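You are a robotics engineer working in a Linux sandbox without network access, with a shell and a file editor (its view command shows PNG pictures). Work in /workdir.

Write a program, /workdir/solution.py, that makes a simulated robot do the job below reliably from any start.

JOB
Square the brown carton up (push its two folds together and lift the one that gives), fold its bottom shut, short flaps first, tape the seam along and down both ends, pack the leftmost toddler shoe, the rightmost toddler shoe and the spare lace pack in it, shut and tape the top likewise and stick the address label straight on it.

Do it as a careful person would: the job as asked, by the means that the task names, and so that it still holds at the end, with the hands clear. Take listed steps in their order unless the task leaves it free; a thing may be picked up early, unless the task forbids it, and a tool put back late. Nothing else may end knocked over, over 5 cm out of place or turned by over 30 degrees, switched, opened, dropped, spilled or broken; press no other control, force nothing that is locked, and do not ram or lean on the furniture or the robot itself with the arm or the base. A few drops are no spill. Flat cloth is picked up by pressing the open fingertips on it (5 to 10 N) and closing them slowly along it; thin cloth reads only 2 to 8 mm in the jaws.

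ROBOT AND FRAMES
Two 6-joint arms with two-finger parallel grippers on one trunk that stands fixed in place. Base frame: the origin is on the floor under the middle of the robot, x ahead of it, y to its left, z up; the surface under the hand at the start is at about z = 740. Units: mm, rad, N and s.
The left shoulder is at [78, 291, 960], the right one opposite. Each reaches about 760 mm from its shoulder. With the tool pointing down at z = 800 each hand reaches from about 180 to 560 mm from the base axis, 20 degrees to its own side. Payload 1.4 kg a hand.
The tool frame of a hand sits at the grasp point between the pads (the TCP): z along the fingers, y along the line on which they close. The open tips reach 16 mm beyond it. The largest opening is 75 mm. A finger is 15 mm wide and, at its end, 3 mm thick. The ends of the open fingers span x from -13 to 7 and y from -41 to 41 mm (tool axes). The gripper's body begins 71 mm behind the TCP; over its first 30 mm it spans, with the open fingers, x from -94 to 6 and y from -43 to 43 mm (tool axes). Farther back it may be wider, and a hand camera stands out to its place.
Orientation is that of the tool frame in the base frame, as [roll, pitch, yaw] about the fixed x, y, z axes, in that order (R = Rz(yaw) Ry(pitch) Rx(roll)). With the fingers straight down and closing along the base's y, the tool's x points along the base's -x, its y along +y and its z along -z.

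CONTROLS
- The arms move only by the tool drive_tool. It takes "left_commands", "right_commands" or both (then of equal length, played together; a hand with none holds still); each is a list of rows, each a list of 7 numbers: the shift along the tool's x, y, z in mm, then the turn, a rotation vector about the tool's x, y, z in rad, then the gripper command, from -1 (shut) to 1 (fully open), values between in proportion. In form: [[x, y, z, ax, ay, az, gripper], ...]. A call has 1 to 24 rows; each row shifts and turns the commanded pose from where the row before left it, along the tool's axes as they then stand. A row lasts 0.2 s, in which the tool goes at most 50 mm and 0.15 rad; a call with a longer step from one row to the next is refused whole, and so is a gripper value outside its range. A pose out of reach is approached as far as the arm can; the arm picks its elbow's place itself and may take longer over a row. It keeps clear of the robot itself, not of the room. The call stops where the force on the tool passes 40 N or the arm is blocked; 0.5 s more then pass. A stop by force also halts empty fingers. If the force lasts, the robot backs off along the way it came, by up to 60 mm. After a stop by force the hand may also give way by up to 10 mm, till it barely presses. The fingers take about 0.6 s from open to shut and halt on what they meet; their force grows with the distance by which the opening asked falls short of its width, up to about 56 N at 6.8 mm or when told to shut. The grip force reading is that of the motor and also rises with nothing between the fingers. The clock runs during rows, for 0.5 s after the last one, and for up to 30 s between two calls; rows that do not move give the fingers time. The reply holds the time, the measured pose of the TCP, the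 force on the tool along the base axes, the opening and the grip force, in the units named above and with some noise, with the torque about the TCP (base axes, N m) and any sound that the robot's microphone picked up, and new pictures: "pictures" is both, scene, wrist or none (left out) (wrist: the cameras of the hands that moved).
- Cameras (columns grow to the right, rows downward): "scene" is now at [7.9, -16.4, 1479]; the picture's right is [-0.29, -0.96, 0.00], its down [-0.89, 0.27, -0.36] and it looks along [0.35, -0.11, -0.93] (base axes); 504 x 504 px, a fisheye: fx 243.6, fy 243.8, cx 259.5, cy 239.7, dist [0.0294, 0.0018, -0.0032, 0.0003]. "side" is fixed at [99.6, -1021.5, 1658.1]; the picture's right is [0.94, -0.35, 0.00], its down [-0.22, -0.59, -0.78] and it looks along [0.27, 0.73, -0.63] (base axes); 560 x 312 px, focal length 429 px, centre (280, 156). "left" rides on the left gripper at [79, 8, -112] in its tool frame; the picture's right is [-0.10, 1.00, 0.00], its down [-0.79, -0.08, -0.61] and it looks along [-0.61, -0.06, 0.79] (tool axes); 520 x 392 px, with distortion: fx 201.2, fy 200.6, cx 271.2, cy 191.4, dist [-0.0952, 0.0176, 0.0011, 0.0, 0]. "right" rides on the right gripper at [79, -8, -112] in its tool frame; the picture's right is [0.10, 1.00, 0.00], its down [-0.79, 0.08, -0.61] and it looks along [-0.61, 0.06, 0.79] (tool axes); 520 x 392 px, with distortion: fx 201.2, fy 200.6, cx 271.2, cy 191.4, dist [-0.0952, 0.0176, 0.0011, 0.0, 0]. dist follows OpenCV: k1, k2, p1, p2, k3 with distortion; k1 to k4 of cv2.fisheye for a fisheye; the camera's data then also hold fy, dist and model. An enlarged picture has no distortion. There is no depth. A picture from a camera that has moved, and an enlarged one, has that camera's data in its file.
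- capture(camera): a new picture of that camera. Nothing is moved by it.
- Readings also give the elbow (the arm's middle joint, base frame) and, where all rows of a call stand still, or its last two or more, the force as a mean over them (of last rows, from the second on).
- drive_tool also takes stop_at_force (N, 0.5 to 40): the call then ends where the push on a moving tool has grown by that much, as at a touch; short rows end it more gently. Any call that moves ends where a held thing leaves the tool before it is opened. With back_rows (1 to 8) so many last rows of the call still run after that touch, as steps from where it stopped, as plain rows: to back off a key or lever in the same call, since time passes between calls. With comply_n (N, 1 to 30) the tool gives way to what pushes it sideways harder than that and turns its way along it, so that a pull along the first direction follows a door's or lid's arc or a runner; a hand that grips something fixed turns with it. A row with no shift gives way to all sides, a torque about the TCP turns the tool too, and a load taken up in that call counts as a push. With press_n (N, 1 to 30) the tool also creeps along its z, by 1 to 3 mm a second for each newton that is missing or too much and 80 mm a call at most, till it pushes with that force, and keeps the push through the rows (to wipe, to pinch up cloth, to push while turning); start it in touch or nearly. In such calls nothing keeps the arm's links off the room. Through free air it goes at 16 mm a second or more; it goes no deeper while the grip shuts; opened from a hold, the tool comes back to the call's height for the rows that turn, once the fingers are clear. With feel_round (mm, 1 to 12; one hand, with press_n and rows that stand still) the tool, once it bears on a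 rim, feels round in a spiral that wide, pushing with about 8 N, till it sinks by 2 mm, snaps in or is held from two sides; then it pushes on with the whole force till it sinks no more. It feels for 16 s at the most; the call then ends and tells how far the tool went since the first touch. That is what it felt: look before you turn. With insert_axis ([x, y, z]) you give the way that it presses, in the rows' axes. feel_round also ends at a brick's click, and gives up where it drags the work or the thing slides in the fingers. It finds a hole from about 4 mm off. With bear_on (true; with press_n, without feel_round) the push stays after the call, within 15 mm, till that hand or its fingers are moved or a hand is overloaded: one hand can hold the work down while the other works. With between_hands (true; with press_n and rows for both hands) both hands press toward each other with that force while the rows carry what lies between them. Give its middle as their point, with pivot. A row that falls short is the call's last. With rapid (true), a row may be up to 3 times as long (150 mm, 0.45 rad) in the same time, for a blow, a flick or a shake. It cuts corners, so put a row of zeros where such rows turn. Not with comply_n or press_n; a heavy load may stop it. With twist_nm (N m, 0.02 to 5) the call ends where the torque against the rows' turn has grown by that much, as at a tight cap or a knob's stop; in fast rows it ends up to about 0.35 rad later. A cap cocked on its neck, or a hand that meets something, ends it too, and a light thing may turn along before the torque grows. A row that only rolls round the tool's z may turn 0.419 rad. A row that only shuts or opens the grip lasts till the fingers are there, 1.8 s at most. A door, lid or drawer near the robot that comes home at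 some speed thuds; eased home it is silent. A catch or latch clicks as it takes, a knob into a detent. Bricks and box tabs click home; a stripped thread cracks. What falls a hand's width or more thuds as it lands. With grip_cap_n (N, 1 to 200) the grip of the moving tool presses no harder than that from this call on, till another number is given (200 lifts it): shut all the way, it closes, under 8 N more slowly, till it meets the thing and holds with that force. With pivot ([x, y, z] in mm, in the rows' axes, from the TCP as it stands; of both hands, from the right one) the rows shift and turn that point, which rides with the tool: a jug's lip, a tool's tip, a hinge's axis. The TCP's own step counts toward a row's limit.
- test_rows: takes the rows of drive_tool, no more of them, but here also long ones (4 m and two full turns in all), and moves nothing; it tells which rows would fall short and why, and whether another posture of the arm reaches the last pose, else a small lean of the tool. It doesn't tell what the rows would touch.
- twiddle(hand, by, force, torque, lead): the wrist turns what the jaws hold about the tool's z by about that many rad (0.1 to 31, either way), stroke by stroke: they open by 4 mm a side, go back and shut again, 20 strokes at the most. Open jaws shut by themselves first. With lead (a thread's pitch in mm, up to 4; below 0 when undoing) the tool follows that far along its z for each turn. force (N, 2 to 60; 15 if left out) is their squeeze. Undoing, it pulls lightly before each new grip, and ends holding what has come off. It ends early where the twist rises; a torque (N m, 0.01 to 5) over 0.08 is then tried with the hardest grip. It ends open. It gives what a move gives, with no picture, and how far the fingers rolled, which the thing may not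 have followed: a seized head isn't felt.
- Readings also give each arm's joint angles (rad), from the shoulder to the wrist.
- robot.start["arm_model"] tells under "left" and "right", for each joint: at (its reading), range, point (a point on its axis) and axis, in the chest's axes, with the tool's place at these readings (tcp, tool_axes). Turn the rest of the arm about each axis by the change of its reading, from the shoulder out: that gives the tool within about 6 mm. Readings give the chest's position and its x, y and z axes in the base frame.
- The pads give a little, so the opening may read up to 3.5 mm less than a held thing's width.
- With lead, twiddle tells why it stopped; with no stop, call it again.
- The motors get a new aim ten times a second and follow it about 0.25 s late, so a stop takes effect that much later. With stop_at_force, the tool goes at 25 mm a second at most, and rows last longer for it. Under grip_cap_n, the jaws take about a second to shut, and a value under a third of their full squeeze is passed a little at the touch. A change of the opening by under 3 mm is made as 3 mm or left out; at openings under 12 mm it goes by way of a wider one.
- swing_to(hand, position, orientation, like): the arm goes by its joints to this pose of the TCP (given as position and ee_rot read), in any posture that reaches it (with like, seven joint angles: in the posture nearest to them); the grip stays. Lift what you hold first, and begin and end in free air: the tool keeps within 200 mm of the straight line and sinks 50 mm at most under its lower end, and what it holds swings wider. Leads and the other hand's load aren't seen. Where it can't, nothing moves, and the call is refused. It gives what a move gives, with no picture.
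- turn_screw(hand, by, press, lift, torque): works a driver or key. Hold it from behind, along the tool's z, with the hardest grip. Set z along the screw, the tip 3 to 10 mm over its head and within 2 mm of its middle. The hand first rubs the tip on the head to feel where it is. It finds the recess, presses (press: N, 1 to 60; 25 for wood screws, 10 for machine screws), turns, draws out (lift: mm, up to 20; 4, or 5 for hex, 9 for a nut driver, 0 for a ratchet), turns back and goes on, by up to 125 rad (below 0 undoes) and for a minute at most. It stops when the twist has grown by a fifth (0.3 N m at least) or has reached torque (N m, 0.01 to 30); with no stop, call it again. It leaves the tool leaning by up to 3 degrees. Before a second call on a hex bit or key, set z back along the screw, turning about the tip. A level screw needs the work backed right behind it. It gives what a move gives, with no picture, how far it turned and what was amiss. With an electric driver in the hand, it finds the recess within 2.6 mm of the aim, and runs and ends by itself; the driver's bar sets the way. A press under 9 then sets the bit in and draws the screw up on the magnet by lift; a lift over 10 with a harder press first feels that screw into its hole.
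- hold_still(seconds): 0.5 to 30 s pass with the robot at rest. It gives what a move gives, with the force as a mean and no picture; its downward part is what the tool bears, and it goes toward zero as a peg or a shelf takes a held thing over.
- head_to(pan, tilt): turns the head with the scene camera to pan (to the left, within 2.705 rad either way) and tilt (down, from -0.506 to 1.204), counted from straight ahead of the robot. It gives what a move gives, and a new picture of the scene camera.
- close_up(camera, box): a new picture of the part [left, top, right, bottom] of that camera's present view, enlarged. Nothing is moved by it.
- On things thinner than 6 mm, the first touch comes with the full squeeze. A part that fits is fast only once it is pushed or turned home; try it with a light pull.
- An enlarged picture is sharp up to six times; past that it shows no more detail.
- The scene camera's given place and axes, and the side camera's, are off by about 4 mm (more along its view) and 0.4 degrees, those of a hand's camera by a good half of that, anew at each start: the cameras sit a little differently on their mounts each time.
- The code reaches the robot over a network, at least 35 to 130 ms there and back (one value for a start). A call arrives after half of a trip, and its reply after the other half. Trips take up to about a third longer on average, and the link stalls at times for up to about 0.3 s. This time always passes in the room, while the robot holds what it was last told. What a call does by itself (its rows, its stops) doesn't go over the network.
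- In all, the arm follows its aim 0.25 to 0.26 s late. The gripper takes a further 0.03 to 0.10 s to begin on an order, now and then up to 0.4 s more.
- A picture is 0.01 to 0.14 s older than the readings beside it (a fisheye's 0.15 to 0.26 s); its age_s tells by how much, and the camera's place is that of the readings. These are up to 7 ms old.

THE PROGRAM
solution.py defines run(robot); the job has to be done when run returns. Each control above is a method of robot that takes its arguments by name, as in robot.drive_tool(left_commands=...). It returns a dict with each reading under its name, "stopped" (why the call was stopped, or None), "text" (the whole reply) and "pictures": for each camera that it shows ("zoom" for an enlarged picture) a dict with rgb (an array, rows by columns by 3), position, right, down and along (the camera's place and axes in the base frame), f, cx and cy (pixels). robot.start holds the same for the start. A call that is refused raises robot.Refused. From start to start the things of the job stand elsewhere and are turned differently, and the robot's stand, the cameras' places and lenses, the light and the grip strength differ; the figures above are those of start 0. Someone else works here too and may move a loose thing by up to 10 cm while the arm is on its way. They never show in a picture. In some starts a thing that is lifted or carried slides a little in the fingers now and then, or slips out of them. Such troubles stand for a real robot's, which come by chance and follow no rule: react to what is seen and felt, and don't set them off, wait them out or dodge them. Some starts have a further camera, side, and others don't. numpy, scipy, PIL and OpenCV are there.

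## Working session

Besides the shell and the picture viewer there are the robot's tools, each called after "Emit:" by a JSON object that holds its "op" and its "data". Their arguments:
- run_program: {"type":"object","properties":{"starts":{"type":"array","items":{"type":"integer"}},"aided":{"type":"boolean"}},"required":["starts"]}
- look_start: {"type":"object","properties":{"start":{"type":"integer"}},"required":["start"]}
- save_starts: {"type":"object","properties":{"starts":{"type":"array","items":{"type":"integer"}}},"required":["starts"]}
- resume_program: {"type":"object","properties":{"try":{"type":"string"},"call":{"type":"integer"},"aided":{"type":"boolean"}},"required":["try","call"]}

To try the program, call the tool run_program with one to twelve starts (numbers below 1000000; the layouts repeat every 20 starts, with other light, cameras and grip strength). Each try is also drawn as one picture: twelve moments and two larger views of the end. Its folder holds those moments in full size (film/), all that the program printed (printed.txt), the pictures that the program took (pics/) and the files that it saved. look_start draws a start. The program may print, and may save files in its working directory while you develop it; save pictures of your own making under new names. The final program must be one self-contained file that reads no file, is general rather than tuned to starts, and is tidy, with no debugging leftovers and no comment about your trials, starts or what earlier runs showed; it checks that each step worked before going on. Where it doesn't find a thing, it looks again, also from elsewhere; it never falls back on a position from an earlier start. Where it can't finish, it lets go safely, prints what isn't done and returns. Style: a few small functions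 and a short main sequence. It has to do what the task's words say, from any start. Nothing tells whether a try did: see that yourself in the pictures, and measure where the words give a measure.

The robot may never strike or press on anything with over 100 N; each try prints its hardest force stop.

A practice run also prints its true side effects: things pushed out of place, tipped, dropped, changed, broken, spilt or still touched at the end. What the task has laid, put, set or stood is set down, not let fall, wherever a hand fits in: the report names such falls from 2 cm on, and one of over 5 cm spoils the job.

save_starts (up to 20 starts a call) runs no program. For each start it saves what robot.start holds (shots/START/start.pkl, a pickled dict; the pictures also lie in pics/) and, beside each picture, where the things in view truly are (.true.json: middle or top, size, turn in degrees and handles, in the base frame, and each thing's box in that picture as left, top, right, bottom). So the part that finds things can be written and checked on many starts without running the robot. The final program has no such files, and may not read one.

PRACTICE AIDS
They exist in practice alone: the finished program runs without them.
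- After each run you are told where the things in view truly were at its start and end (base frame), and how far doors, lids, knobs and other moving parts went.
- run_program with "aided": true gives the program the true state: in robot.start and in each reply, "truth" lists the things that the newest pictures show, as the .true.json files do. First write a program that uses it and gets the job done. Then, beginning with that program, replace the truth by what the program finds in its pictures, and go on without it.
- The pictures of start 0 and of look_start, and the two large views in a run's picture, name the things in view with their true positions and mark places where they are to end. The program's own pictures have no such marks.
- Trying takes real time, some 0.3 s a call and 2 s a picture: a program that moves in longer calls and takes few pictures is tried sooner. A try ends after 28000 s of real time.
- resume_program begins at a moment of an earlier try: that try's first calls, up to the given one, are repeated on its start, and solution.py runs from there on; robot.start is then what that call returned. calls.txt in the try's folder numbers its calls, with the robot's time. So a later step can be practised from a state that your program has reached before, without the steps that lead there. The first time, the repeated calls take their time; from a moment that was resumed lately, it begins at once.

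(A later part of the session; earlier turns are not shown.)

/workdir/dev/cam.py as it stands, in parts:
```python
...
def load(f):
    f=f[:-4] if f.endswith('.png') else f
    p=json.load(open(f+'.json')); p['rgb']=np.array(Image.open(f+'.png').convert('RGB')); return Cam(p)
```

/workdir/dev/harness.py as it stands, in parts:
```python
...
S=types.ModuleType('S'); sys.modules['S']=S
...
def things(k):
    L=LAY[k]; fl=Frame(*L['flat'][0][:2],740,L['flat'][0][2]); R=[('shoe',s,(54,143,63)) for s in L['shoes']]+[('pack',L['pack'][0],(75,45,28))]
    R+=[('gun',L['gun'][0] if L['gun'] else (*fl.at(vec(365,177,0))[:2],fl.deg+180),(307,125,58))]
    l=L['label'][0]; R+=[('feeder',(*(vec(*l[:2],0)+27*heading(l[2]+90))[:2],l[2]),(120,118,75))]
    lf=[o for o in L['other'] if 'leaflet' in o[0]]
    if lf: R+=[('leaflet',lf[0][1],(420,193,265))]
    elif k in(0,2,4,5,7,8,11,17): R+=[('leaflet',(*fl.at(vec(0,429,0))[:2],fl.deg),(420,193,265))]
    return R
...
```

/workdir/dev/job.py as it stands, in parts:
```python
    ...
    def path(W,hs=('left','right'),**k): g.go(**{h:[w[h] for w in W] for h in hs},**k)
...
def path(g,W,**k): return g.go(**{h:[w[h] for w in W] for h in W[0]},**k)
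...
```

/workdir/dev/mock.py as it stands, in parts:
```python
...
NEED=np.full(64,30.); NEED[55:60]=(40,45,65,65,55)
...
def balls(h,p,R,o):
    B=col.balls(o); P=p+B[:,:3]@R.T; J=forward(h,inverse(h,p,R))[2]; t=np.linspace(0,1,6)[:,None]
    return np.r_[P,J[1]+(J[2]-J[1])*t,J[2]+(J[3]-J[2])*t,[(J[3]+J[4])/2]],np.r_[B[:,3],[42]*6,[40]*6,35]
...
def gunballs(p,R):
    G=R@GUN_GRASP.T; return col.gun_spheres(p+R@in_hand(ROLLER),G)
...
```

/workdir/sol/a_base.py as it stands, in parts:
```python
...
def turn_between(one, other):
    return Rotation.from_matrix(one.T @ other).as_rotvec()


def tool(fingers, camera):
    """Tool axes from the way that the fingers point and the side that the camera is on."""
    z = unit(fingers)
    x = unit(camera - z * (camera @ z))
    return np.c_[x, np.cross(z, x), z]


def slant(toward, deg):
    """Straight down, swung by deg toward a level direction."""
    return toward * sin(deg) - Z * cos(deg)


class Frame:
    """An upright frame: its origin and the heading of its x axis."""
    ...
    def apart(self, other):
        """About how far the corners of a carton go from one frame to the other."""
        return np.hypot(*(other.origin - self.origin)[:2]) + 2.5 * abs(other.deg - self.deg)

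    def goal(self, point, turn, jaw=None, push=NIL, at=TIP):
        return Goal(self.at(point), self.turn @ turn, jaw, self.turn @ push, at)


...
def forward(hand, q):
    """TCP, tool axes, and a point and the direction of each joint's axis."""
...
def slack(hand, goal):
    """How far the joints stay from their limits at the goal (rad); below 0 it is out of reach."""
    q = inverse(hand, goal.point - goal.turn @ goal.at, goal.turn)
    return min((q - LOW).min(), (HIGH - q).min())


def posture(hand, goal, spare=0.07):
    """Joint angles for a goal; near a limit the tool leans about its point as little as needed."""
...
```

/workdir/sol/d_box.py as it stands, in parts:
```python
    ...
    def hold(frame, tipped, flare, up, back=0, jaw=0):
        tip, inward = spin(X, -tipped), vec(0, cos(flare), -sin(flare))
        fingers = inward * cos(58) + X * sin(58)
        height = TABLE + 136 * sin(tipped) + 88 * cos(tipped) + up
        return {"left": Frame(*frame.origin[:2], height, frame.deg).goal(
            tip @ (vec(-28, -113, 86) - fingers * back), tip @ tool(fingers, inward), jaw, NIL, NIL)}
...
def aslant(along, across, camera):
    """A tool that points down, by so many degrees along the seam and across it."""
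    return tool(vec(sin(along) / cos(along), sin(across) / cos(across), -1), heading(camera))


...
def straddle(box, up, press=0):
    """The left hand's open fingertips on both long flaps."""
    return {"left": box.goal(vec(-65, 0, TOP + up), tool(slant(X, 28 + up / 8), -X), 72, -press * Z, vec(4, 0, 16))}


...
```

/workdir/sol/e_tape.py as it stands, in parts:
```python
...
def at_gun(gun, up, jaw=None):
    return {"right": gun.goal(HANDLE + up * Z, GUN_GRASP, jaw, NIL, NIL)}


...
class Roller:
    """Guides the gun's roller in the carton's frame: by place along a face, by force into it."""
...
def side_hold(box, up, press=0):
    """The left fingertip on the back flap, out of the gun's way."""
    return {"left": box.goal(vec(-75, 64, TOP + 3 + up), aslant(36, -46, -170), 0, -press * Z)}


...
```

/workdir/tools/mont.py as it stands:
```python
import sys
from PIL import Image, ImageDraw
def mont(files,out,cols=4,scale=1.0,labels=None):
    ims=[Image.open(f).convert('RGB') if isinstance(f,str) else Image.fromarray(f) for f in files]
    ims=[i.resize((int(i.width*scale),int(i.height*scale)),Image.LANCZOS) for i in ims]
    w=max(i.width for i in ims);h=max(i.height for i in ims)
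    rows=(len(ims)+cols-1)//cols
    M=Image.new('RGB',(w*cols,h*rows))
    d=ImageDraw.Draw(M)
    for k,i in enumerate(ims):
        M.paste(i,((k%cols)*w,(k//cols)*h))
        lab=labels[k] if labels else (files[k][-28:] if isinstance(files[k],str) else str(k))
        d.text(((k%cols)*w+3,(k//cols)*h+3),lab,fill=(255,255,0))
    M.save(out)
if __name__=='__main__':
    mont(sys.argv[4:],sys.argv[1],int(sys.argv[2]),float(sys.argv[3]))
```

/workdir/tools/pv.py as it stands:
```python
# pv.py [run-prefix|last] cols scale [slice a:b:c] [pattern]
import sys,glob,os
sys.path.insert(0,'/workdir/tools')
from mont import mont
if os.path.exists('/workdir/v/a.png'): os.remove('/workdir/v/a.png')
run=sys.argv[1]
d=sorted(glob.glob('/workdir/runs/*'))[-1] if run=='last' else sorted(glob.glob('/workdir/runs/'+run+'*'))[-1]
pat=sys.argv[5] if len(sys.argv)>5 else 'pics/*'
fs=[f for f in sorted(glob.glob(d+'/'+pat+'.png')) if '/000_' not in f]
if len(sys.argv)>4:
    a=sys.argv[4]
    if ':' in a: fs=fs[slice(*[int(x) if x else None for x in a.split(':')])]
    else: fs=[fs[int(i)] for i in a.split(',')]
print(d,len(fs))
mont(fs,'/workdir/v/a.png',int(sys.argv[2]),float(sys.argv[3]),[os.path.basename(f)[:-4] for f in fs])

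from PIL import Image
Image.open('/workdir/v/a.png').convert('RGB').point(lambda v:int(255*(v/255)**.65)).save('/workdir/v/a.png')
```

Emit:
{"op": "resume_program", "data": {"try": "062_start8", "call": 169, "aided": true}}

```text
start 8: the program ran to its end; ended at 392 s after 108 calls; force stops 0; side effects: none; picture: runs/063_start8/film.png
truly, at the start (base frame, mm): toddler shoe middle [606.0, -82.0, 771.0], turned -146.0 degrees; brown carton inside top [330.0, -186.0, 828.0], turned -149.0 degrees; toddler shoe middle [529.0, -128.0, 771.0], turned -152.0 degrees; spare lace pack middle [454.0, -3.0, 754.0], turned -85.0 degrees; address label middle [647.0, -244.0, 815.0], turned -149.0 degrees; brown carton back wall middle [208.0, -313.0, 752.0], turned to 178.0 degrees (shut 90.0, open 0.0); brown carton left wall middle [383.0, -206.0, 749.0], turned to 2.0 degrees (shut 90.0, open 0.0); brown carton front top flap middle [402.0, -304.0, 742.0], turned to 0.0 degrees (shut 90.0, open 0.0); brown carton front bottom flap middle [304.0, -144.0, 742.0], turned to 0.0 degrees (shut 90.0, open 0.0); brown carton back top flap middle [257.0, -393.0, 752.0], turned to 0.0 degrees (shut 90.0, open 0.0); brown carton back bottom flap middle [160.0, -233.0, 752.0], turned to 0.0 degrees (shut 90.0, open 0.0); brown carton left top flap middle [430.0, -283.0, 749.0], turned to 0.0 degrees (shut 90.0, open 0.0); brown carton left bottom flap middle [337.0, -129.0, 749.0], turned to 0.0 degrees (shut 90.0, open 0.0); label feeder middle [660.0, -266.0, 777.0], turned -149.0 degrees; carton leaflet middle [504.0, -634.0, 873.0], turned -149.0 degrees; red tape gun middle [59.0, -609.0, 769.0], turned 31.0 degrees
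truly, at the end (base frame, mm): brown carton middle [361.0, -291.0, 876.0], turned -41.0 degrees; toddler shoe middle [606.0, -82.0, 771.0], turned -146.0 degrees; brown carton inside top [418.0, -226.0, 921.0], turned -41.0 degrees; toddler shoe middle [529.0, -128.0, 771.0], turned -152.0 degrees; spare lace pack middle [454.0, -3.0, 754.0], turned -85.0 degrees; address label middle [647.0, -244.0, 815.0], turned -149.0 degrees; red tape gun middle [64.0, -615.0, 769.0], turned 24.0 degrees; brown carton front bottom flap middle [390.0, -259.0, 927.0], turned to 90.2 degrees (shut 90.0, open 0.0); brown carton front top flap middle [361.0, -291.0, 783.0], turned to -0.1 degrees (shut 90.0, open 0.0); brown carton left bottom flap middle [360.0, -177.0, 923.0], turned to 90.4 degrees (shut 90.0, open 0.0); brown carton right bottom flap middle [481.0, -278.0, 922.0], turned to 91.8 degrees (shut 90.0, open 0.0); carton leaflet middle [504.0, -634.0, 873.0], turned -149.0 degrees; brown carton left wall middle [328.0, -148.0, 876.0], turned to 87.8 degrees (shut 90.0, open 0.0); brown carton right wall middle [513.0, -307.0, 876.0], turned to 87.8 degrees (shut 90.0, open 0.0); brown carton back bottom flap middle [451.0, -197.0, 927.0], turned to 90.3 degrees (shut 90.0, open 0.0)
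truly, parts that move: brown carton back wall turns from 90 (shut) to 0 (open) degrees: 178 at the start, 91.1 to 178 on the way, 92.2 at the end; brown carton left wall turns from 90 (shut) to 0 (open) degrees: 2 at the start, 2 to 88.9 on the way, 87.8 at the end; brown carton front top flap turns from 90 (shut) to 0 (open) degrees: 0 at the start, -3.1 to 4.3 on the way, -0.1 at the end; brown carton front bottom flap turns from 90 (shut) to 0 (open) degrees: 0 at the start, -3 to 90.3 on the way, 90.2 at the end; brown carton back top flap turns from 90 (shut) to 0 (open) degrees: 0 at the start, -3.7 to 11.3 on the way, -2.1 at the end; brown carton back bottom flap turns from 90 (shut) to 0 (open) degrees: 0 at the start, -10.3 to 90.3 on the way, 90.3 at the end; brown carton left top flap turns from 90 (shut) to 0 (open) degrees: 0 at the start, 0 to 0 on the way, 0 at the end; brown carton left bottom flap turns from 90 (shut) to 0 (open) degrees: 0 at the start, 0 to 157.1 on the way, 90.4 at the end
start8/ck_long.pkl
   box (398,-182,876,-58) bbf=45 btf=2 fbf=49 lbf=90 lw=88 rbf=92
   box (384,-220,876,-57) bbf=45 fbf=48 lbf=90 lw=88 rbf=92
== shove: call 181
== gun: call 189
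   box (383,-220,876,-57) bbf=86 fbf=90 lbf=90 lw=88 rbf=92
== hold: call 198
  162 0 92 > 169 4 6 F -0.2 -0.7 -0.8 rip
  146 0 92 > 159 -1 2 F -2.2 1.0 -1.9 rip
  159 0 92 > 158 0 0 F -3.0 0.6 -1.6 rip
  158 0 92 > 155 0 -1 F -5.4 -0.2 -0.8 rip
  155 14 92 > 155 0 11 F -5.5 -1.0 0.2 rip
  155 28 92 > 155 -1 29 F -5.5 0.2 -0.8 rip
  155 38 92 > 151 0 40 F -5.2 0.3 -1.6 rip
  155 42 92 > 154 0 40 F -2.1 0.3 -1.3 rip
  155 47 92 > 153 -1 44 F -2.1 0.2 -0.8 rip
  155 52 92 > 145 -1 52 F -1.6 0.7 -1.3 rip
  155 57 92 > 136 -3 52 F -1.1 0.6 -0.5 rip
  138 54 92 > 147 5 59 F -0.3 -0.8 -0.7 rip
  138 59 92 > 142 0 54 F -0.3 -1.5 0.1 rip
  138 51 92 > 137 -7 47 F -0.5 0.9 -7.2 rip
   corner | l miss[ 7 -2  1] w72 | r miss[7 2 5] w22
   box (380,-224,876,-57) bbf=90 btf=-3 fbf=90 ftf=4 lbf=90 lw=88 rbf=92
  100 47 92 > 100 1 48 F -0.4 0.5 -7.2 rip
  80 64 90 > 76 1 64 F 0.1 -1.0 -6.4 rip
  60 64 88 > 70 0 65 F -0.8 0.4 -7.7 rip
  40 65 82 > 40 1 66 F -0.8 0.2 -7.2 rip
  15 66 75 > 15 0 68 F -0.7 0.6 -7.6 rip
  -10 68 67 > -10 1 70 F -0.6 0.8 -7.4 rip
  -35 70 60 > -37 0 71 F -0.2 1.4 -7.6 rip
  -60 71 53 > -62 0 68 F -0.6 0.0 -5.6 rip
  -80 68 47 > -78 -2 65 F -1.0 -0.4 -6.2 rip
  -95 65 43 > -94 -1 62 F -0.8 -0.1 -6.6 rip
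  -107 62 42 > -105 0 62 F -1.0 -0.2 -6.8 rip
  -116 62 42 > -113 -1 61 F -1.5 -0.6 -6.6 rip
   top | l miss[ 0  1 -1] w0 | r miss[0 3 1] w22
   box (381,-222,876,-57) bbf=90 btf=-2 fbf=90 lbf=90 lw=88 rbf=92
  -113 65 42 > -118 4 70 F -0.5 0.1 -1.5 rip
  -146 62 40 > -149 0 58 F -0.3 0.1 -0.8 rip
  -144 46 40 > -151 4 50 F 0.9 0.9 -2.4 rip
  -151 46 40 > -152 0 43 F 1.7 0.2 -1.6 rip
  -152 46 40 > -150 -2 42 F 5.2 0.4 -0.6 rip
  -150 36 40 > -149 0 42 F 6.3 1.9 -2.9 rip
  -149 24 40 > -150 7 40 F 6.1 2.0 -7.4 rip
  -150 12 40 > -152 12 36 F 5.6 0.7 -13.4 rip
  -152 0 40 > -156 17 29 F 4.6 -3.3 -19.1 rip
   far | l miss[ 0  2 -1] w0 | r miss[-13 -13 -29] w22
   box (381,-222,876,-57) bbf=90 btf=-2 fbf=90 lbf=90 lw=88 rbf=92
  -156 0 48 > -148 -47 -59 F 0.3 -6.0 0.8 rip
   ! 258 heard: snap
  -148 0 56 > -121 -22 -6 F 4.5 0.2 -1.9 rip
  -141 0 56 > -138 1 6 F 0.5 2.5 -2.8 rip
  -165 90 56 > -173 11 101 F -0.5 -0.6 -0.4 rip
== taped: call 262
   end | l miss[-1 -2  3] w0 | r miss[ 0 -1 -1] w55
   box (420,-228,876,-41) bbf=90 fbf=90 lbf=90 lw=88 rbf=92
== back: call 277
```

```bash
cd /workdir; ls runs/063_start8/pics | grep -v json | tr '\n' ' '; python3 tools/pv.py last 4 0.6 0:8 'pics/*[mt]'; grep -m3 -n "" runs/063_start8/calls.txt
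```

```text
202_side.png 203_scene.png 204_side.png 214_scene.png 215_side.png 233_scene.png 234_side.png 252_scene.png 253_side.png 254_scene.png 255_zoom.png 256_right.png 277_scene.png 278_side.png 279_scene.png 280_zoom.png 281_right.png 291_scene.png 292_side.png 293_scene.png 294_zoom.png 295_right.png 313_scene.png 314_side.png 315_scene.png 316_zoom.png 317_right.png /workdir/runs/063_start8 8
1:1 0.8 s drive_tool
2:2 2.3 s drive_tool
3:3 3.5 s head_to
```

View /workdir/v/a.png

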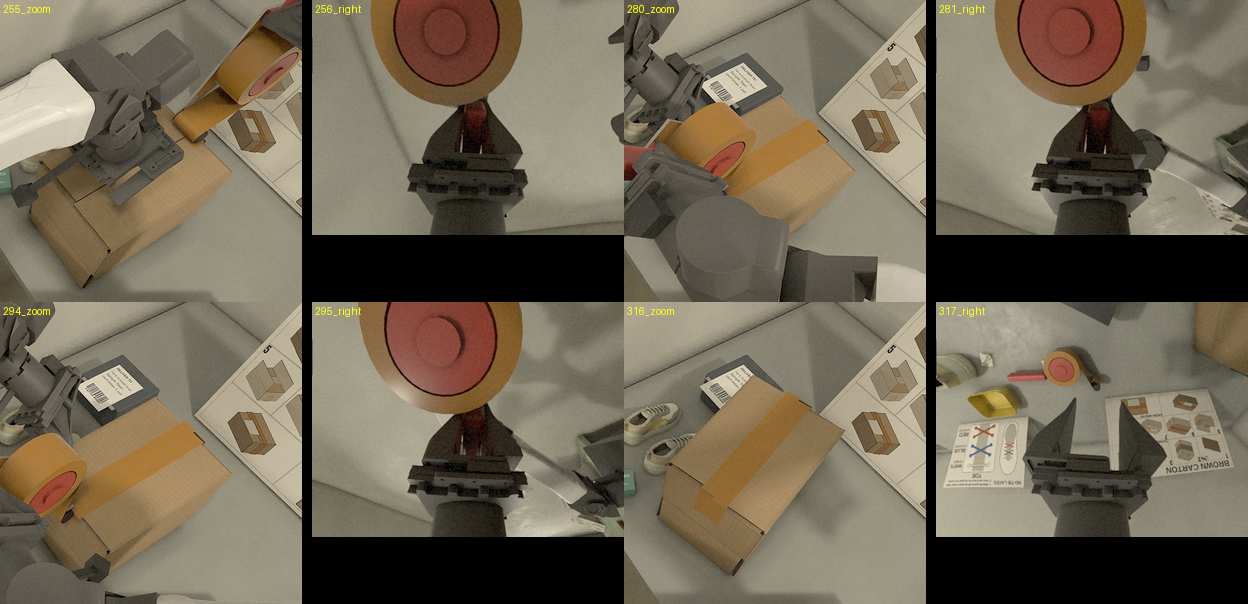

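```bash
cd /workdir
sed -n 245,260p runs/063_start8/calls.txt | tr '\n' ';'
cat > solution.py <<'E'
def run(robot):
    robot.capture(camera='left'); robot.close_up(camera='left',box=[0,0,300,226]); robot.close_up(camera='left',box=[220,0,520,226])
    robot.close_up(camera='scene',box=[280,200,350,270])
E
```

```text
245 342.0 s drive_tool;246 343.0 s drive_tool;247 344.7 s drive_tool;248 345.7 s drive_tool;249 347.1 s drive_tool;250 348.8 s drive_tool;251 350.6 s drive_tool;252 350.8 s capture;253 350.9 s capture;254 351.0 s capture;255 351.1 s close_up;256 351.3 s capture;257 353.6 s drive_tool;258 357.4 s drive_tool;259 359.9 s drive_tool;260 361.9 s drive_tool;
```

Emit:
{"op": "resume_program", "data": {"try": "063_start8", "call": 254, "aided": true}}

```text
start 8: the program ran to its end; ended at 352 s after 4 calls; force stops 0; side effects: shoe carton back bottom is still touched; parcel gun is still touched; picture: runs/064_start8/film.png
truly, at the start (base frame, mm): toddler shoe middle [606.0, -82.0, 771.0], turned -146.0 degrees; brown carton inside top [330.0, -186.0, 828.0], turned -149.0 degrees; toddler shoe middle [529.0, -128.0, 771.0], turned -152.0 degrees; spare lace pack middle [454.0, -3.0, 754.0], turned -85.0 degrees; address label middle [647.0, -244.0, 815.0], turned -149.0 degrees; brown carton back wall middle [208.0, -313.0, 752.0], turned to 178.0 degrees (shut 90.0, open 0.0); brown carton left wall middle [383.0, -206.0, 749.0], turned to 2.0 degrees (shut 90.0, open 0.0); brown carton front top flap middle [402.0, -304.0, 742.0], turned to 0.0 degrees (shut 90.0, open 0.0); brown carton front bottom flap middle [304.0, -144.0, 742.0], turned to 0.0 degrees (shut 90.0, open 0.0); brown carton back top flap middle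 [257.0, -393.0, 752.0], turned to 0.0 degrees (shut 90.0, open 0.0); brown carton back bottom flap middle [160.0, -233.0, 752.0], turned to 0.0 degrees (shut 90.0, open 0.0); brown carton left top flap middle [430.0, -283.0, 749.0], turned to 0.0 degrees (shut 90.0, open 0.0); brown carton left bottom flap middle [337.0, -129.0, 749.0], turned to 0.0 degrees (shut 90.0, open 0.0); label feeder middle [660.0, -266.0, 777.0], turned -149.0 degrees; carton leaflet middle [504.0, -634.0, 873.0], turned -149.0 degrees; red tape gun middle [59.0, -609.0, 769.0], turned 31.0 degrees
truly, at the end (base frame, mm): brown carton middle [306.0, -267.0, 876.0], turned -57.0 degrees; toddler shoe middle [606.0, -82.0, 771.0], turned -146.0 degrees; brown carton inside top [379.0, -220.0, 921.0], turned -57.0 degrees; toddler shoe middle [529.0, -128.0, 771.0], turned -152.0 degrees; spare lace pack middle [454.0, -3.0, 754.0], turned -85.0 degrees; address label middle [647.0, -244.0, 815.0], turned -149.0 degrees; red tape gun middle [275.0, -32.0, 1047.0], turned -56.0 degrees; brown carton left bottom flap middle [337.0, -157.0, 923.0], turned to 90.5 degrees (shut 90.0, open 0.0); brown carton back bottom flap middle [419.0, -201.0, 927.0], turned to 90.2 degrees (shut 90.0, open 0.0); brown carton left wall middle [315.0, -120.0, 876.0], turned to 87.8 degrees (shut 90.0, open 0.0); brown carton back wall middle [455.0, -178.0, 876.0], turned to 92.3 degrees (shut 90.0, open 0.0); brown carton front bottom flap middle [342.0, -243.0, 927.0], turned to 90.2 degrees (shut 90.0, open 0.0); brown carton left top flap middle [315.0, -120.0, 786.0], turned to 0.0 degrees (shut 90.0, open 0.0); brown carton right bottom flap middle [425.0, -288.0, 922.0], turned to 91.9 degrees (shut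 90.0, open 0.0); brown carton back top flap middle [457.0, -177.0, 783.0], turned to -1.8 degrees (shut 90.0, open 0.0); brown carton right wall middle [447.0, -325.0, 876.0], turned to 87.8 degrees (shut 90.0, open 0.0)
truly, parts that move: brown carton back wall turns from 90 (shut) to 0 (open) degrees: 178 at the start, 92.3 to 178 on the way, 92.3 at the end; brown carton left wall turns from 90 (shut) to 0 (open) degrees: 2 at the start, 2 to 87.8 on the way, 87.8 at the end; brown carton front top flap turns from 90 (shut) to 0 (open) degrees: 0 at the start, -1.1 to 4.3 on the way, 2.9 at the end; brown carton front bottom flap turns from 90 (shut) to 0 (open) degrees: 0 at the start, 0 to 90.3 on the way, 90.2 at the end; brown carton back top flap turns from 90 (shut) to 0 (open) degrees: 0 at the start, -3.2 to 1.8 on the way, -1.8 at the end; brown carton back bottom flap turns from 90 (shut) to 0 (open) degrees: 0 at the start, 0 to 90.2 on the way, 90.2 at the end; brown carton left top flap turns from 90 (shut) to 0 (open) degrees: 0 at the start, 0 to 0 on the way, 0 at the end; brown carton left bottom flap turns from 90 (shut) to 0 (open) degrees: 0 at the start, 0 to 90.5 on the way, 90.5 at the end
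```

```bash
cd /workdir; python3 tools/pv.py last 2 0.9 0,3
```

```text
/workdir/runs/064_start8 2
```

View /workdir/v/a.png

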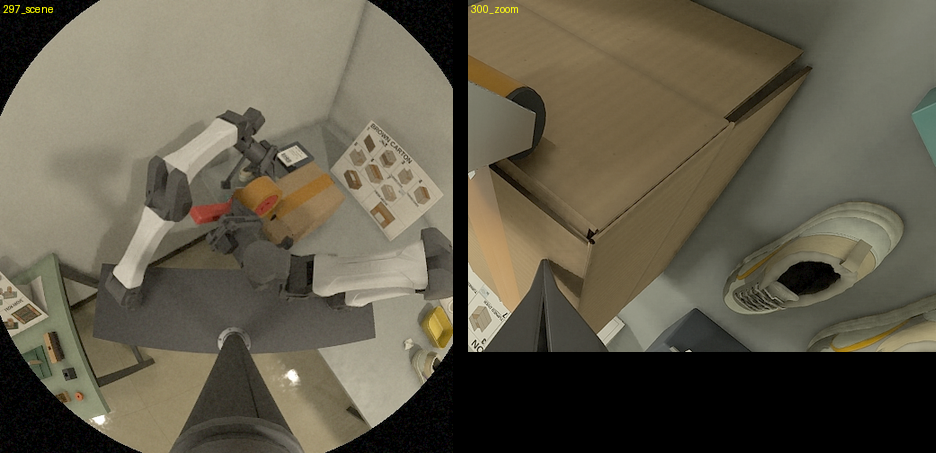

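```bash
cd /workdir; python3 tools/pv.py last 2 1 1,2; cat dev/gun.py | head -30
```

```text
/workdir/runs/064_start8 2
from rig import *
ROLLER=V(141,-50,0); GRASP=V(-50,-17.5,0)  # GRASP may be edited in place
def grasp_R(gam):
    k=np.radians(gam); return tool(V(np.sin(k),0,-np.cos(k)),x=V(np.cos(k),0,np.sin(k)))
def gun_R(e,alpha):
    k=np.radians(alpha); h=e*np.cos(k)+Z*np.sin(k); zg=-np.cross(e,Z); X=-h
    return np.c_[X,np.cross(zg,X),zg]
def gun_tool(roller,e,alpha,gam,grasp=GRASP):
    G=gun_R(e,alpha); return roller+G@(grasp-ROLLER),G@grasp_R(gam)
def pick_gun(g,gam=30):
    if not g.T('red tape gun'): g.truth=g.truth+[dict(name='red tape gun',centre=[242,-484,769],yaw=49)]; print('gun not seen')
    t=g.T('red tape gun')[0]
    X=head(t['yaw']); G=np.c_[X,np.cross(Z,X),Z]; p=V(*t['centre'])+G@GRASP; R=G@grasp_R(gam)
    g.travel(right=(p-R[:,2]*100,R,.4)); g.go(right=(p-Z*4,R),step=10,hold=1)
    g.grip('right',-1); g.by('right',Z*160,step=12)
def gun_truth(g):
    t=g.T('red tape gun')
    if not t: return
    t=t[0]; p,R=g.pose('right'); print('    gun',t['centre'],t['yaw'],t['tilt'],t['size'],'in tool c',R.T@(t['centre']-p),'h',R.T@(t['handles'][0]-p),[x for x in g.truth if 'tape' in x['name'] and 'gun' not in x['name']])
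def look_from(pos,at,up=Z):
    "tool pose whose left camera is at pos and looks at the point (above the fingers in the picture)"
    d=unit(V(*at)-pos); r=unit(np.cross(d,up)); dn=np.cross(d,r)
    C=np.c_[r,dn,d]@Rx(np.radians(-14)); M=np.c_[unit([-.10,1,0]),np.cross(unit([-.61,-.06,.79]),unit([-.10,1,0])),unit([-.61,-.06,.79])]
    U,_,W=np.linalg.svd(C@M.T); R=U@W
    return pos-R@V(79,8,-112),R
W_GUN=5.5
def gun_cmd(roller,e,alpha,gam=30,F=V(0,0,0)):
    p,R=gun_tool(roller,e,alpha,gam); q=ik('right',p,R); G=gun_R(e,alpha)
    if margin(q)<0: print('GUN UNREACH',roller,alpha,q)
    tau=jac('right',q,roller+G@(V(25,0,0)-ROLLER))[:3].T@(Z*W_GUN)+jac('right',q,roller)[:3].T@F
```

View /workdir/v/a.png

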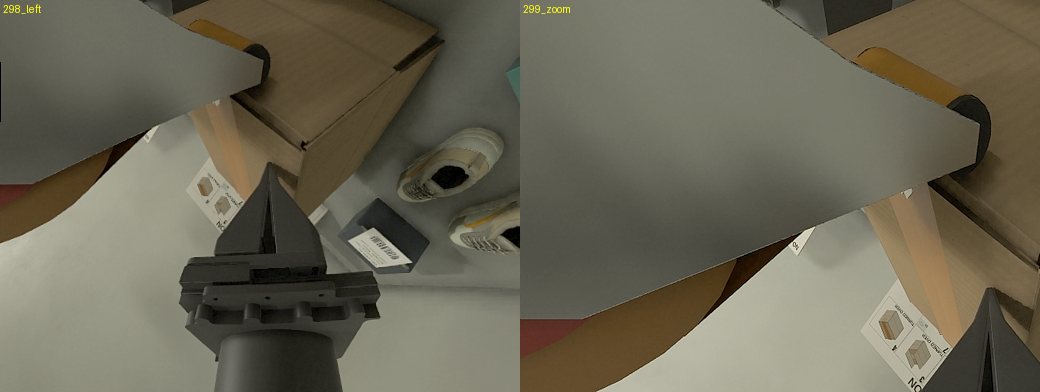

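```bash
cd /workdir
cat > /tmp/a.py <<'E'
import sys; sys.path.insert(0,'/workdir/dev')
from mock import *
def pose(h,g): q=posture(h,g); p,R=forward(h,q)[:2]; return p,R,np.degrees(np.linalg.norm(turn_between(g.turn,R)))
for st in STATIONS+[(384,-220,-57)]:
  box=Frame(st[0],st[1],0,st[2]); o=[]
  for zc in(ON_FLAPS,ON_BOTTOM):
    box=Frame(st[0],st[1],zc,st[2])
    for hx in(-75,-20):
      l=pose('left',box.goal(vec(hx,64,TOP+3),aslant(36,-46,-170))); L=balls('left',*l[:2],0); W=[]
      for x,z,pitch in((-160,60,28),(-145,-5,28),(-140,-5,60),(-160,80,50)):
        r=pose('right',Roller(None,box).goal(x,z,pitch)['right']); R=balls('right',*r[:2],22); G=gunballs(*r[:2])
        W+=[(col.apart(L,G),col.apart((L[0],L[1]+NEED[-len(L[1]):]),R),min(col.apart(R,col.MAST),col.apart(G,col.MAST))-35,-r[2],-l[2])]
      o+=['%4d%4d%4d%3d%3d |'%tuple(np.min(W,0))]
  print(st,*o)
E
python3 /tmp/a.py
```

```text
(420, -180, -45)   48  41  -8  0  0 |   61  17  -8  0  0 |   48  53  -8  0  0 |   61  28  -8  0  0 |
(400, -210, -48)   48  42 -15  0  0 |   58  20 -15  0 -2 |   48  53 -15  0  0 |   61  28 -15  0  0 |
(440, -140, -42)   48  35   0  0  0 |   61  13   0  0  0 |   48  49   1  0  0 |   58  26   1  0  0 |
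(385, -235, -52)   48  30 -17  0  0 |   52  15 -17  0 -5 |   48  44 -16  0  0 |   57  23 -16  0 -2 |
(455, -105, -38)   48  36   7  0  0 |   61  18   7  0  0 |   48  51   7  0  0 |   61  30   7  0  0 |
(370, -255, -55)   48  22 -19  0  0 |   47  12 -19  0 -8 |   48  39 -19  0  0 |   52  20 -19  0 -4 |
(405, -150, -38)   48  54 -29  0  0 |   61  50 -29  0  0 |   48  54 -29  0  0 |   61  63 -29  0  0 |
(384, -220, -57)   37  -4  -4  0  0 |   30 -15  -4  0 -8 |   38  14  -4  0  0 |   27  -6  -4  0 -5 |
```

```bash
cd /workdir; cat > /tmp/a.py <<'E'
import sys; sys.path.insert(0,'/workdir/dev')
from mock import *
import mock
def pose(h,g): q=posture(h,g); p,R=forward(h,q)[:2]; return p,R,np.degrees(np.linalg.norm(turn_between(g.turn,R)))
for gam in(0,-10):
  S.GUN_GRASP[:]=tool(slant(X,gam),X); print(gam,[round(100*min(slack('right',at_gun(Frame(*g[:2],769,g[2]),u)['right']) for u in(0,170))) for g in[[t for t in things(k) if t[0]=='gun'][0][1] for k in range(20)]])
  for st in STATIONS+[(384,-220,-57)]:
    o=[]
    for zc in(ON_FLAPS,ON_BOTTOM):
      box=Frame(st[0],st[1],zc,st[2])
      for hold,P in((side_hold(box,0),((-160,60,26),(-150,-5,26),(-140,-5,60),(-160,80,50),(-60,65,53))),(straddle(box,0),((175,110,92),(165,-5,92),(135,65,92),(60,65,88)))):
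        l=pose('left',hold['left']); L=balls('left',*l[:2],hold['left'].jaw); W=[]
        for x,z,pitch in P:
          g=Roller(None,box).goal(x,z,pitch)['right']; r=pose('right',g); R=balls('right',*r[:2],22); G=gunballs(*r[:2])
          W+=[(col.apart(L,G),col.apart((L[0],L[1]+NEED[-len(L[1]):]),R),min(col.apart(R,col.MAST),col.apart(G,col.MAST))-35,100*slack('right',g))]
        o+=['%4d%4d%4d%4d |'%tuple(np.min(W,0))]
    print(st,*o)
E
python3 /tmp/a.py
```

```text
0 [32, 29, 29, 39, 38, 20, 26, 32, 30, 39, 20, 34, 27, -8, -21, 34, 37, -17, -20, 17]
(420, -180, -45)   35  41   4  23 |   84  66 212  39 |   35  52   4 -27 |   84  66 226  39 |
(400, -210, -48)   35  43   0  23 |   84  66 199  34 |   35  46   0 -31 |   84  66 215  34 |
(440, -140, -42)   35  34  10  25 |   84  66 222  45 |   35  48  10 -19 |   84  66 225  45 |
(385, -235, -52)   35  30  -2  23 |   84  66 185  31 |   35  42  -2 -31 |   84  66 202  31 |
(455, -105, -38)   35  36  17  27 |   84  66 224  48 |   35  51  16 -16 |   84  66 224  48 |
(370, -255, -55)   35  21  -5  22 |   88  70 172  27 |   35  38  -5 -32 |   84  66 190  27 |
(405, -150, -38)   35  55  -9  23 |   84  66 214  36 |   35  50 -10 -32 |   84  66 226  36 |
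(384, -220, -57)   35  -4  -3  27 |   84  66 179  39 |   35  14  -3 -15 |   84  66 191  39 |
-10 [43, 28, 45, 42, 47, 37, 41, 42, 43, 35, 10, 46, 13, 0, -17, 37, 42, -16, -16, 21]
(420, -180, -45)   35  40  28  -1 |   84  59 220  26 |   31  43  31 -56 |   84  59 228  -1 |
(400, -210, -48)   35  43  24  -4 |   84  59 208  18 |   30  31  27 -64 |   84  59 230 -10 |
(440, -140, -42)   35  34  32   2 |   84  59 226  35 |   34  44  35 -44 |   84  59 226   9 |
(385, -235, -52)   35  30  22  -5 |   84  60 195  11 |   30  25  25 -66 |   84  59 231 -18 |
(455, -105, -38)   35  35  38   5 |   84  59 224  42 |   35  45  40 -39 |   84  59 224  18 |
(370, -255, -55)   35  21  19  -7 |   88  63 183   4 |   30  20  22 -69 |   84  59 227 -26 |
(405, -150, -38)   35  57   3  -2 |   84  59 221  24 |   30  37   9 -63 |   84  59 226  -2 |
(384, -220, -57)   33  -4  11   0 |   84  59 183  17 |   31  13  15 -45 |   84  59 214 -16 |
```

```bash
cd /workdir; cat > /tmp/a.py <<'E'
import sys; sys.path.insert(0,'/workdir/dev')
from mock import *
np.set_printoptions(precision=2)
def pose(h,g): q=posture(h,g); p,R=forward(h,q)[:2]; return p,R,np.degrees(np.linalg.norm(turn_between(g.turn,R))),q
for gam in(10,4):
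  S.GUN_GRASP[:]=tool(slant(X,gam),X); print(gam,[round(max(pose('right',at_gun(Frame(*g[:2],769,g[2]),u)['right'])[2] for u in(0,50))) for g in[[t for t in things(k) if t[0]=='gun'][0][1] for k in range(20)]])
  for st in [(430,-180,-48),(410,-210,-51),(445,-140,-45),(390,-235,-55),(375,-255,-58),(455,-105,-41),(410,-150,-44)]:
    o=[]
    for zc in(ON_FLAPS,ON_BOTTOM):
      box=Frame(st[0],st[1],zc,st[2]); hold=side_hold(box,0); l=pose('left',hold['left']); L=balls('left',*l[:2],0)
      for x,z,pitch in ((-160,55,28),(-150,-5,28),(-140,-5,60)):
          g=Roller(None,box).goal(x,z,pitch)['right']; r=pose('right',g); R=balls('right',*r[:2],22); G=gunballs(*r[:2])
          o+=['%4d%4d%3d |'%(col.apart((L[0],L[1]+NEED[-len(L[1]):]),R),min(col.apart(R,col.MAST),col.apart(G,col.MAST))-35,r[2])]
    print(st,*o,pose('right',Roller(None,box).goal(-150,-5,28)['right'])[3])
E
python3 /tmp/a.py; cat runs/047*/printed.txt | grep -i "body\|mast" | head -20
```

```text
10 [0, 0, 0, 0, 0, 0, 0, 0, 0, 0, 0, 0, 0, 0, 0, 0, 0, 15, 8, 0]
(430, -180, -48)   22   8  0 |   55  13  0 |   54 121  0 |   54   8  0 |   77  13  0 |   54 121  0 | [ 1.53  0.49  2.6  -1.37  2.52 -0.97]
(410, -210, -51)   19   0  0 |   50   5  0 |   54 116  0 |   50   0  0 |   77   5  0 |   54 116  0 | [ 1.57  0.46  2.64 -1.37  2.61 -0.95]
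(445, -140, -45)   24  16  0 |   60  20  0 |   54 121  0 |   59  16  0 |   77  20  0 |   54 121  0 | [ 1.51  0.53  2.51 -1.33  2.45 -0.99]
(390, -235, -55)    8  -6  0 |   31   0  0 |   51 109  0 |   37  -5  0 |   77   0  0 |   54 109  0 | [ 1.59  0.45  2.65 -1.33  2.7  -0.92]
(375, -255, -58)    5  -8  0 |   29  -2  0 |   51 107  0 |   24  -8  0 |   59  -2  0 |   54 107  0 | [ 1.6   0.43  2.66 -1.3   2.76 -0.88]
(455, -105, -41)   33  15  0 |   72  22  0 |   54 121  0 |   68  15  0 |   77  22  0 |   54 121  0 | [ 1.51  0.55  2.47 -1.32  2.38 -1.  ]
(410, -150, -44)   50 -22  0 |   77 -17  0 |   54  95  0 |   85 -22  0 |   77 -17  0 |   54  94  0 | [ 1.64  0.49  2.57 -1.35  2.55 -0.97]
4 [0, 0, 0, 0, 0, 0, 0, 0, 0, 0, 0, 0, 0, 0, 0, 0, 0, 13, 4, 0]
(430, -180, -48)   21  14  0 |   59  21  0 |   54 127  0 |   55  13  0 |   73  25  2 |   54 127  0 | [ 1.5   0.49  2.64 -1.46  2.4  -1.  ]
(410, -210, -51)   19   6  0 |   53  13  0 |   54 122  0 |   50   5  0 |   73  17  2 |   54 122  0 | [ 1.53  0.46  2.69 -1.46  2.49 -0.98]
(445, -140, -45)   24  19  0 |   65  25  0 |   54 126  0 |   60  19  0 |   76  28  1 |   54 126  0 | [ 1.48  0.55  2.56 -1.46  2.33 -1.03]
(390, -235, -55)    8   0  0 |   33   7  0 |   51 115  0 |   37   0  0 |   73  11  2 |   54 115  0 | [ 1.56  0.46  2.7  -1.46  2.58 -0.97]
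(375, -255, -58)    5  -2  0 |   30   4  0 |   51 112  0 |   23  -2  0 |   58   7  1 |   52 112  0 | [ 1.58  0.46  2.71 -1.46  2.65 -0.96]
(455, -105, -41)   33  21  0 |   77  27  0 |   54 127  0 |   71  21  0 |   77  28  0 |   54 127  0 | [ 1.49  0.57  2.52 -1.46  2.27 -1.04]
(410, -150, -44)   50 -16  0 |   78  -9  0 |   54 100  0 |   86 -16  0 |   74  -6  1 |   54 100  0 | [ 1.61  0.5   2.62 -1.46  2.44 -1.  ]
right hand would fall short: row 21, 22, 23 (row 21: the arm would meet the robot's body; short by 9.0 mm and 0.0 rad; no clear posture reaches the last pose from here) ['stopped', 'text', 'right hand would fall short', 'pictures']
```

```bash
cd /workdir; cat tools/handerr.py; python3 - <<'E'
import pickle
L=pickle.load(open('/workdir/looks/8.pkl','rb'))
for t in L['park']['truth'][:30]:
    if any(k in t['name'] for k in('gun','shoe','left wall','label')): print(t)
print(L['park']['pictures']['scene'].keys())
E
```

```text
import sys; sys.path[:0]=['/workdir/dev','/workdir/tools']
from rig import *; from cam import *; from layouts import things
from scipy.ndimage import map_coordinates,gaussian_filter
from scipy.optimize import least_squares
import pickle
def run(k,name):
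    T={t['name']:t for t in things(k)}
    if 'brown carton inside' not in T or 'brown carton left wall' not in T: return
    a=head(T['brown carton inside']['yaw']); u=np.cross(Z,a); L=V(*T['brown carton left wall']['centre'])-a*85; L[2]=740
    segs=[((0,-137,8),(0,137,8)),((410,-137,10),(410,137,10)),((0,-132.6,9),(167,-132.6,12)),((0,132.6,9),(167,132.6,12)),((173,-137,14),(410,-137,10)),((173,137,14),(410,137,10))]
    P=[];D=[]
    for p,q in segs:
        p,q=V(*p),V(*q)
        for t in np.linspace(.04,.96,25): P.append(p+(q-p)*t); D.append(unit(q-p))
    B=np.c_[a,u,Z]; P=L+np.array(P)@B.T; D=np.array(D)@B.T
    c=load(f'shots/{k}/pics/000_{name}.png'); I=gaussian_filter(c.rgb.astype(float),(.7,.7,0)); M=(I[...,0]-I[...,2])/(I.sum(2)+15); M=I[...,0]-I[...,1]*1.05
    pos0,R0=c.pos.copy(),c.R.copy()
    def proj(x,Q): c.pos=pos0+x[:3]; c.R=Rot.from_rotvec(np.radians(x[3:])).as_matrix()@R0; return c.project(Q)
    x=np.zeros(6); cen=L+a*205
    for w in(25,18,10,5,3,3):
        uv=proj(x,P); t=proj(x,P+D)-uv; n=np.c_[t[:,1],-t[:,0]]; n/=np.linalg.norm(n,axis=1)[:,None]; n*=np.sign(((uv-proj(x,cen))*n).sum(1))[:,None]
        s=np.arange(-w,w+.01,.25); Q=uv[:,None]+n[:,None]*s[:,None]; f=lambda o:map_coordinates(M,[(Q+n[:,None]*o)[...,1]-.5,(Q+n[:,None]*o)[...,0]-.5],order=1,cval=np.nan)
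        G=np.nan_to_num(f(-1)-f(1)); j=G.argmax(1); ok=(G.max(1)>5)&(P[:,0]>215); tg=Q[np.arange(len(P)),j]
        if ok.sum()<30: return
        r=least_squares(lambda x:np.r_[((proj(x,P)-tg)*n).sum(1)[ok],x[:3]/25,x[3:]/8],x,loss='cauchy',f_scale=max(.5,w/6)); x=r.x
    S=pickle.load(open(f'shots/{k}/start.pkl','rb')); tcp=V(*S[name+'_position']) if name!='scene' else pos0
    e=pos0+x[:3]+Rot.from_rotvec(np.radians(x[3:])).apply(tcp-pos0)-tcp
    print(k,name,'cam',x[:3].round(),'rot',x[3:].round(1),'tcp',e.round(),'n',(abs(r.fun[:-6])<1).sum(),ok.sum())
for k in range(20):
    for n in('right','left'): run(k,n)
{'name': 'toddler shoe', 'centre': [606.0, -82.0, 771.0], 'size': [54.0, 143.0, 63.0], 'yaw': -146.0, 'tilt': 0, 'foot_top_z': [740.0, 803.0]}
{'name': 'toddler shoe', 'centre': [529.0, -128.0, 771.0], 'size': [54.0, 143.0, 63.0], 'yaw': -152.0, 'tilt': 0, 'foot_top_z': [740.0, 803.0]}
{'name': 'address label', 'centre': [647.0, -244.0, 815.0], 'size': [76.0, 114.0, 0.0], 'yaw': -149.0, 'tilt': 0, 'foot_top_z': [814.0, 816.0]}
{'name': 'brown carton left wall', 'centre': [383.0, -206.0, 749.0], 'moves': 'turns', 'axis': [-0.52, 0.85, 0.0], 'pivot': [311.0, -250.0, 750.0], 'now': 2.0, 'shut_open': [90.0, 0.0]}
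{'name': 'red tape gun', 'centre': [59.0, -609.0, 769.0], 'size': [307.0, 125.0, 58.0], 'yaw': 31.0, 'tilt': 0, 'foot_top_z': [740.0, 798.0], 'handles': [[-12.0, -672.0, 769.0]]}
dict_keys(['position', 'right', 'down', 'along', 'f', 'cx', 'cy', 'fy', 'dist', 'model', 'age_s', 'rgb'])
```

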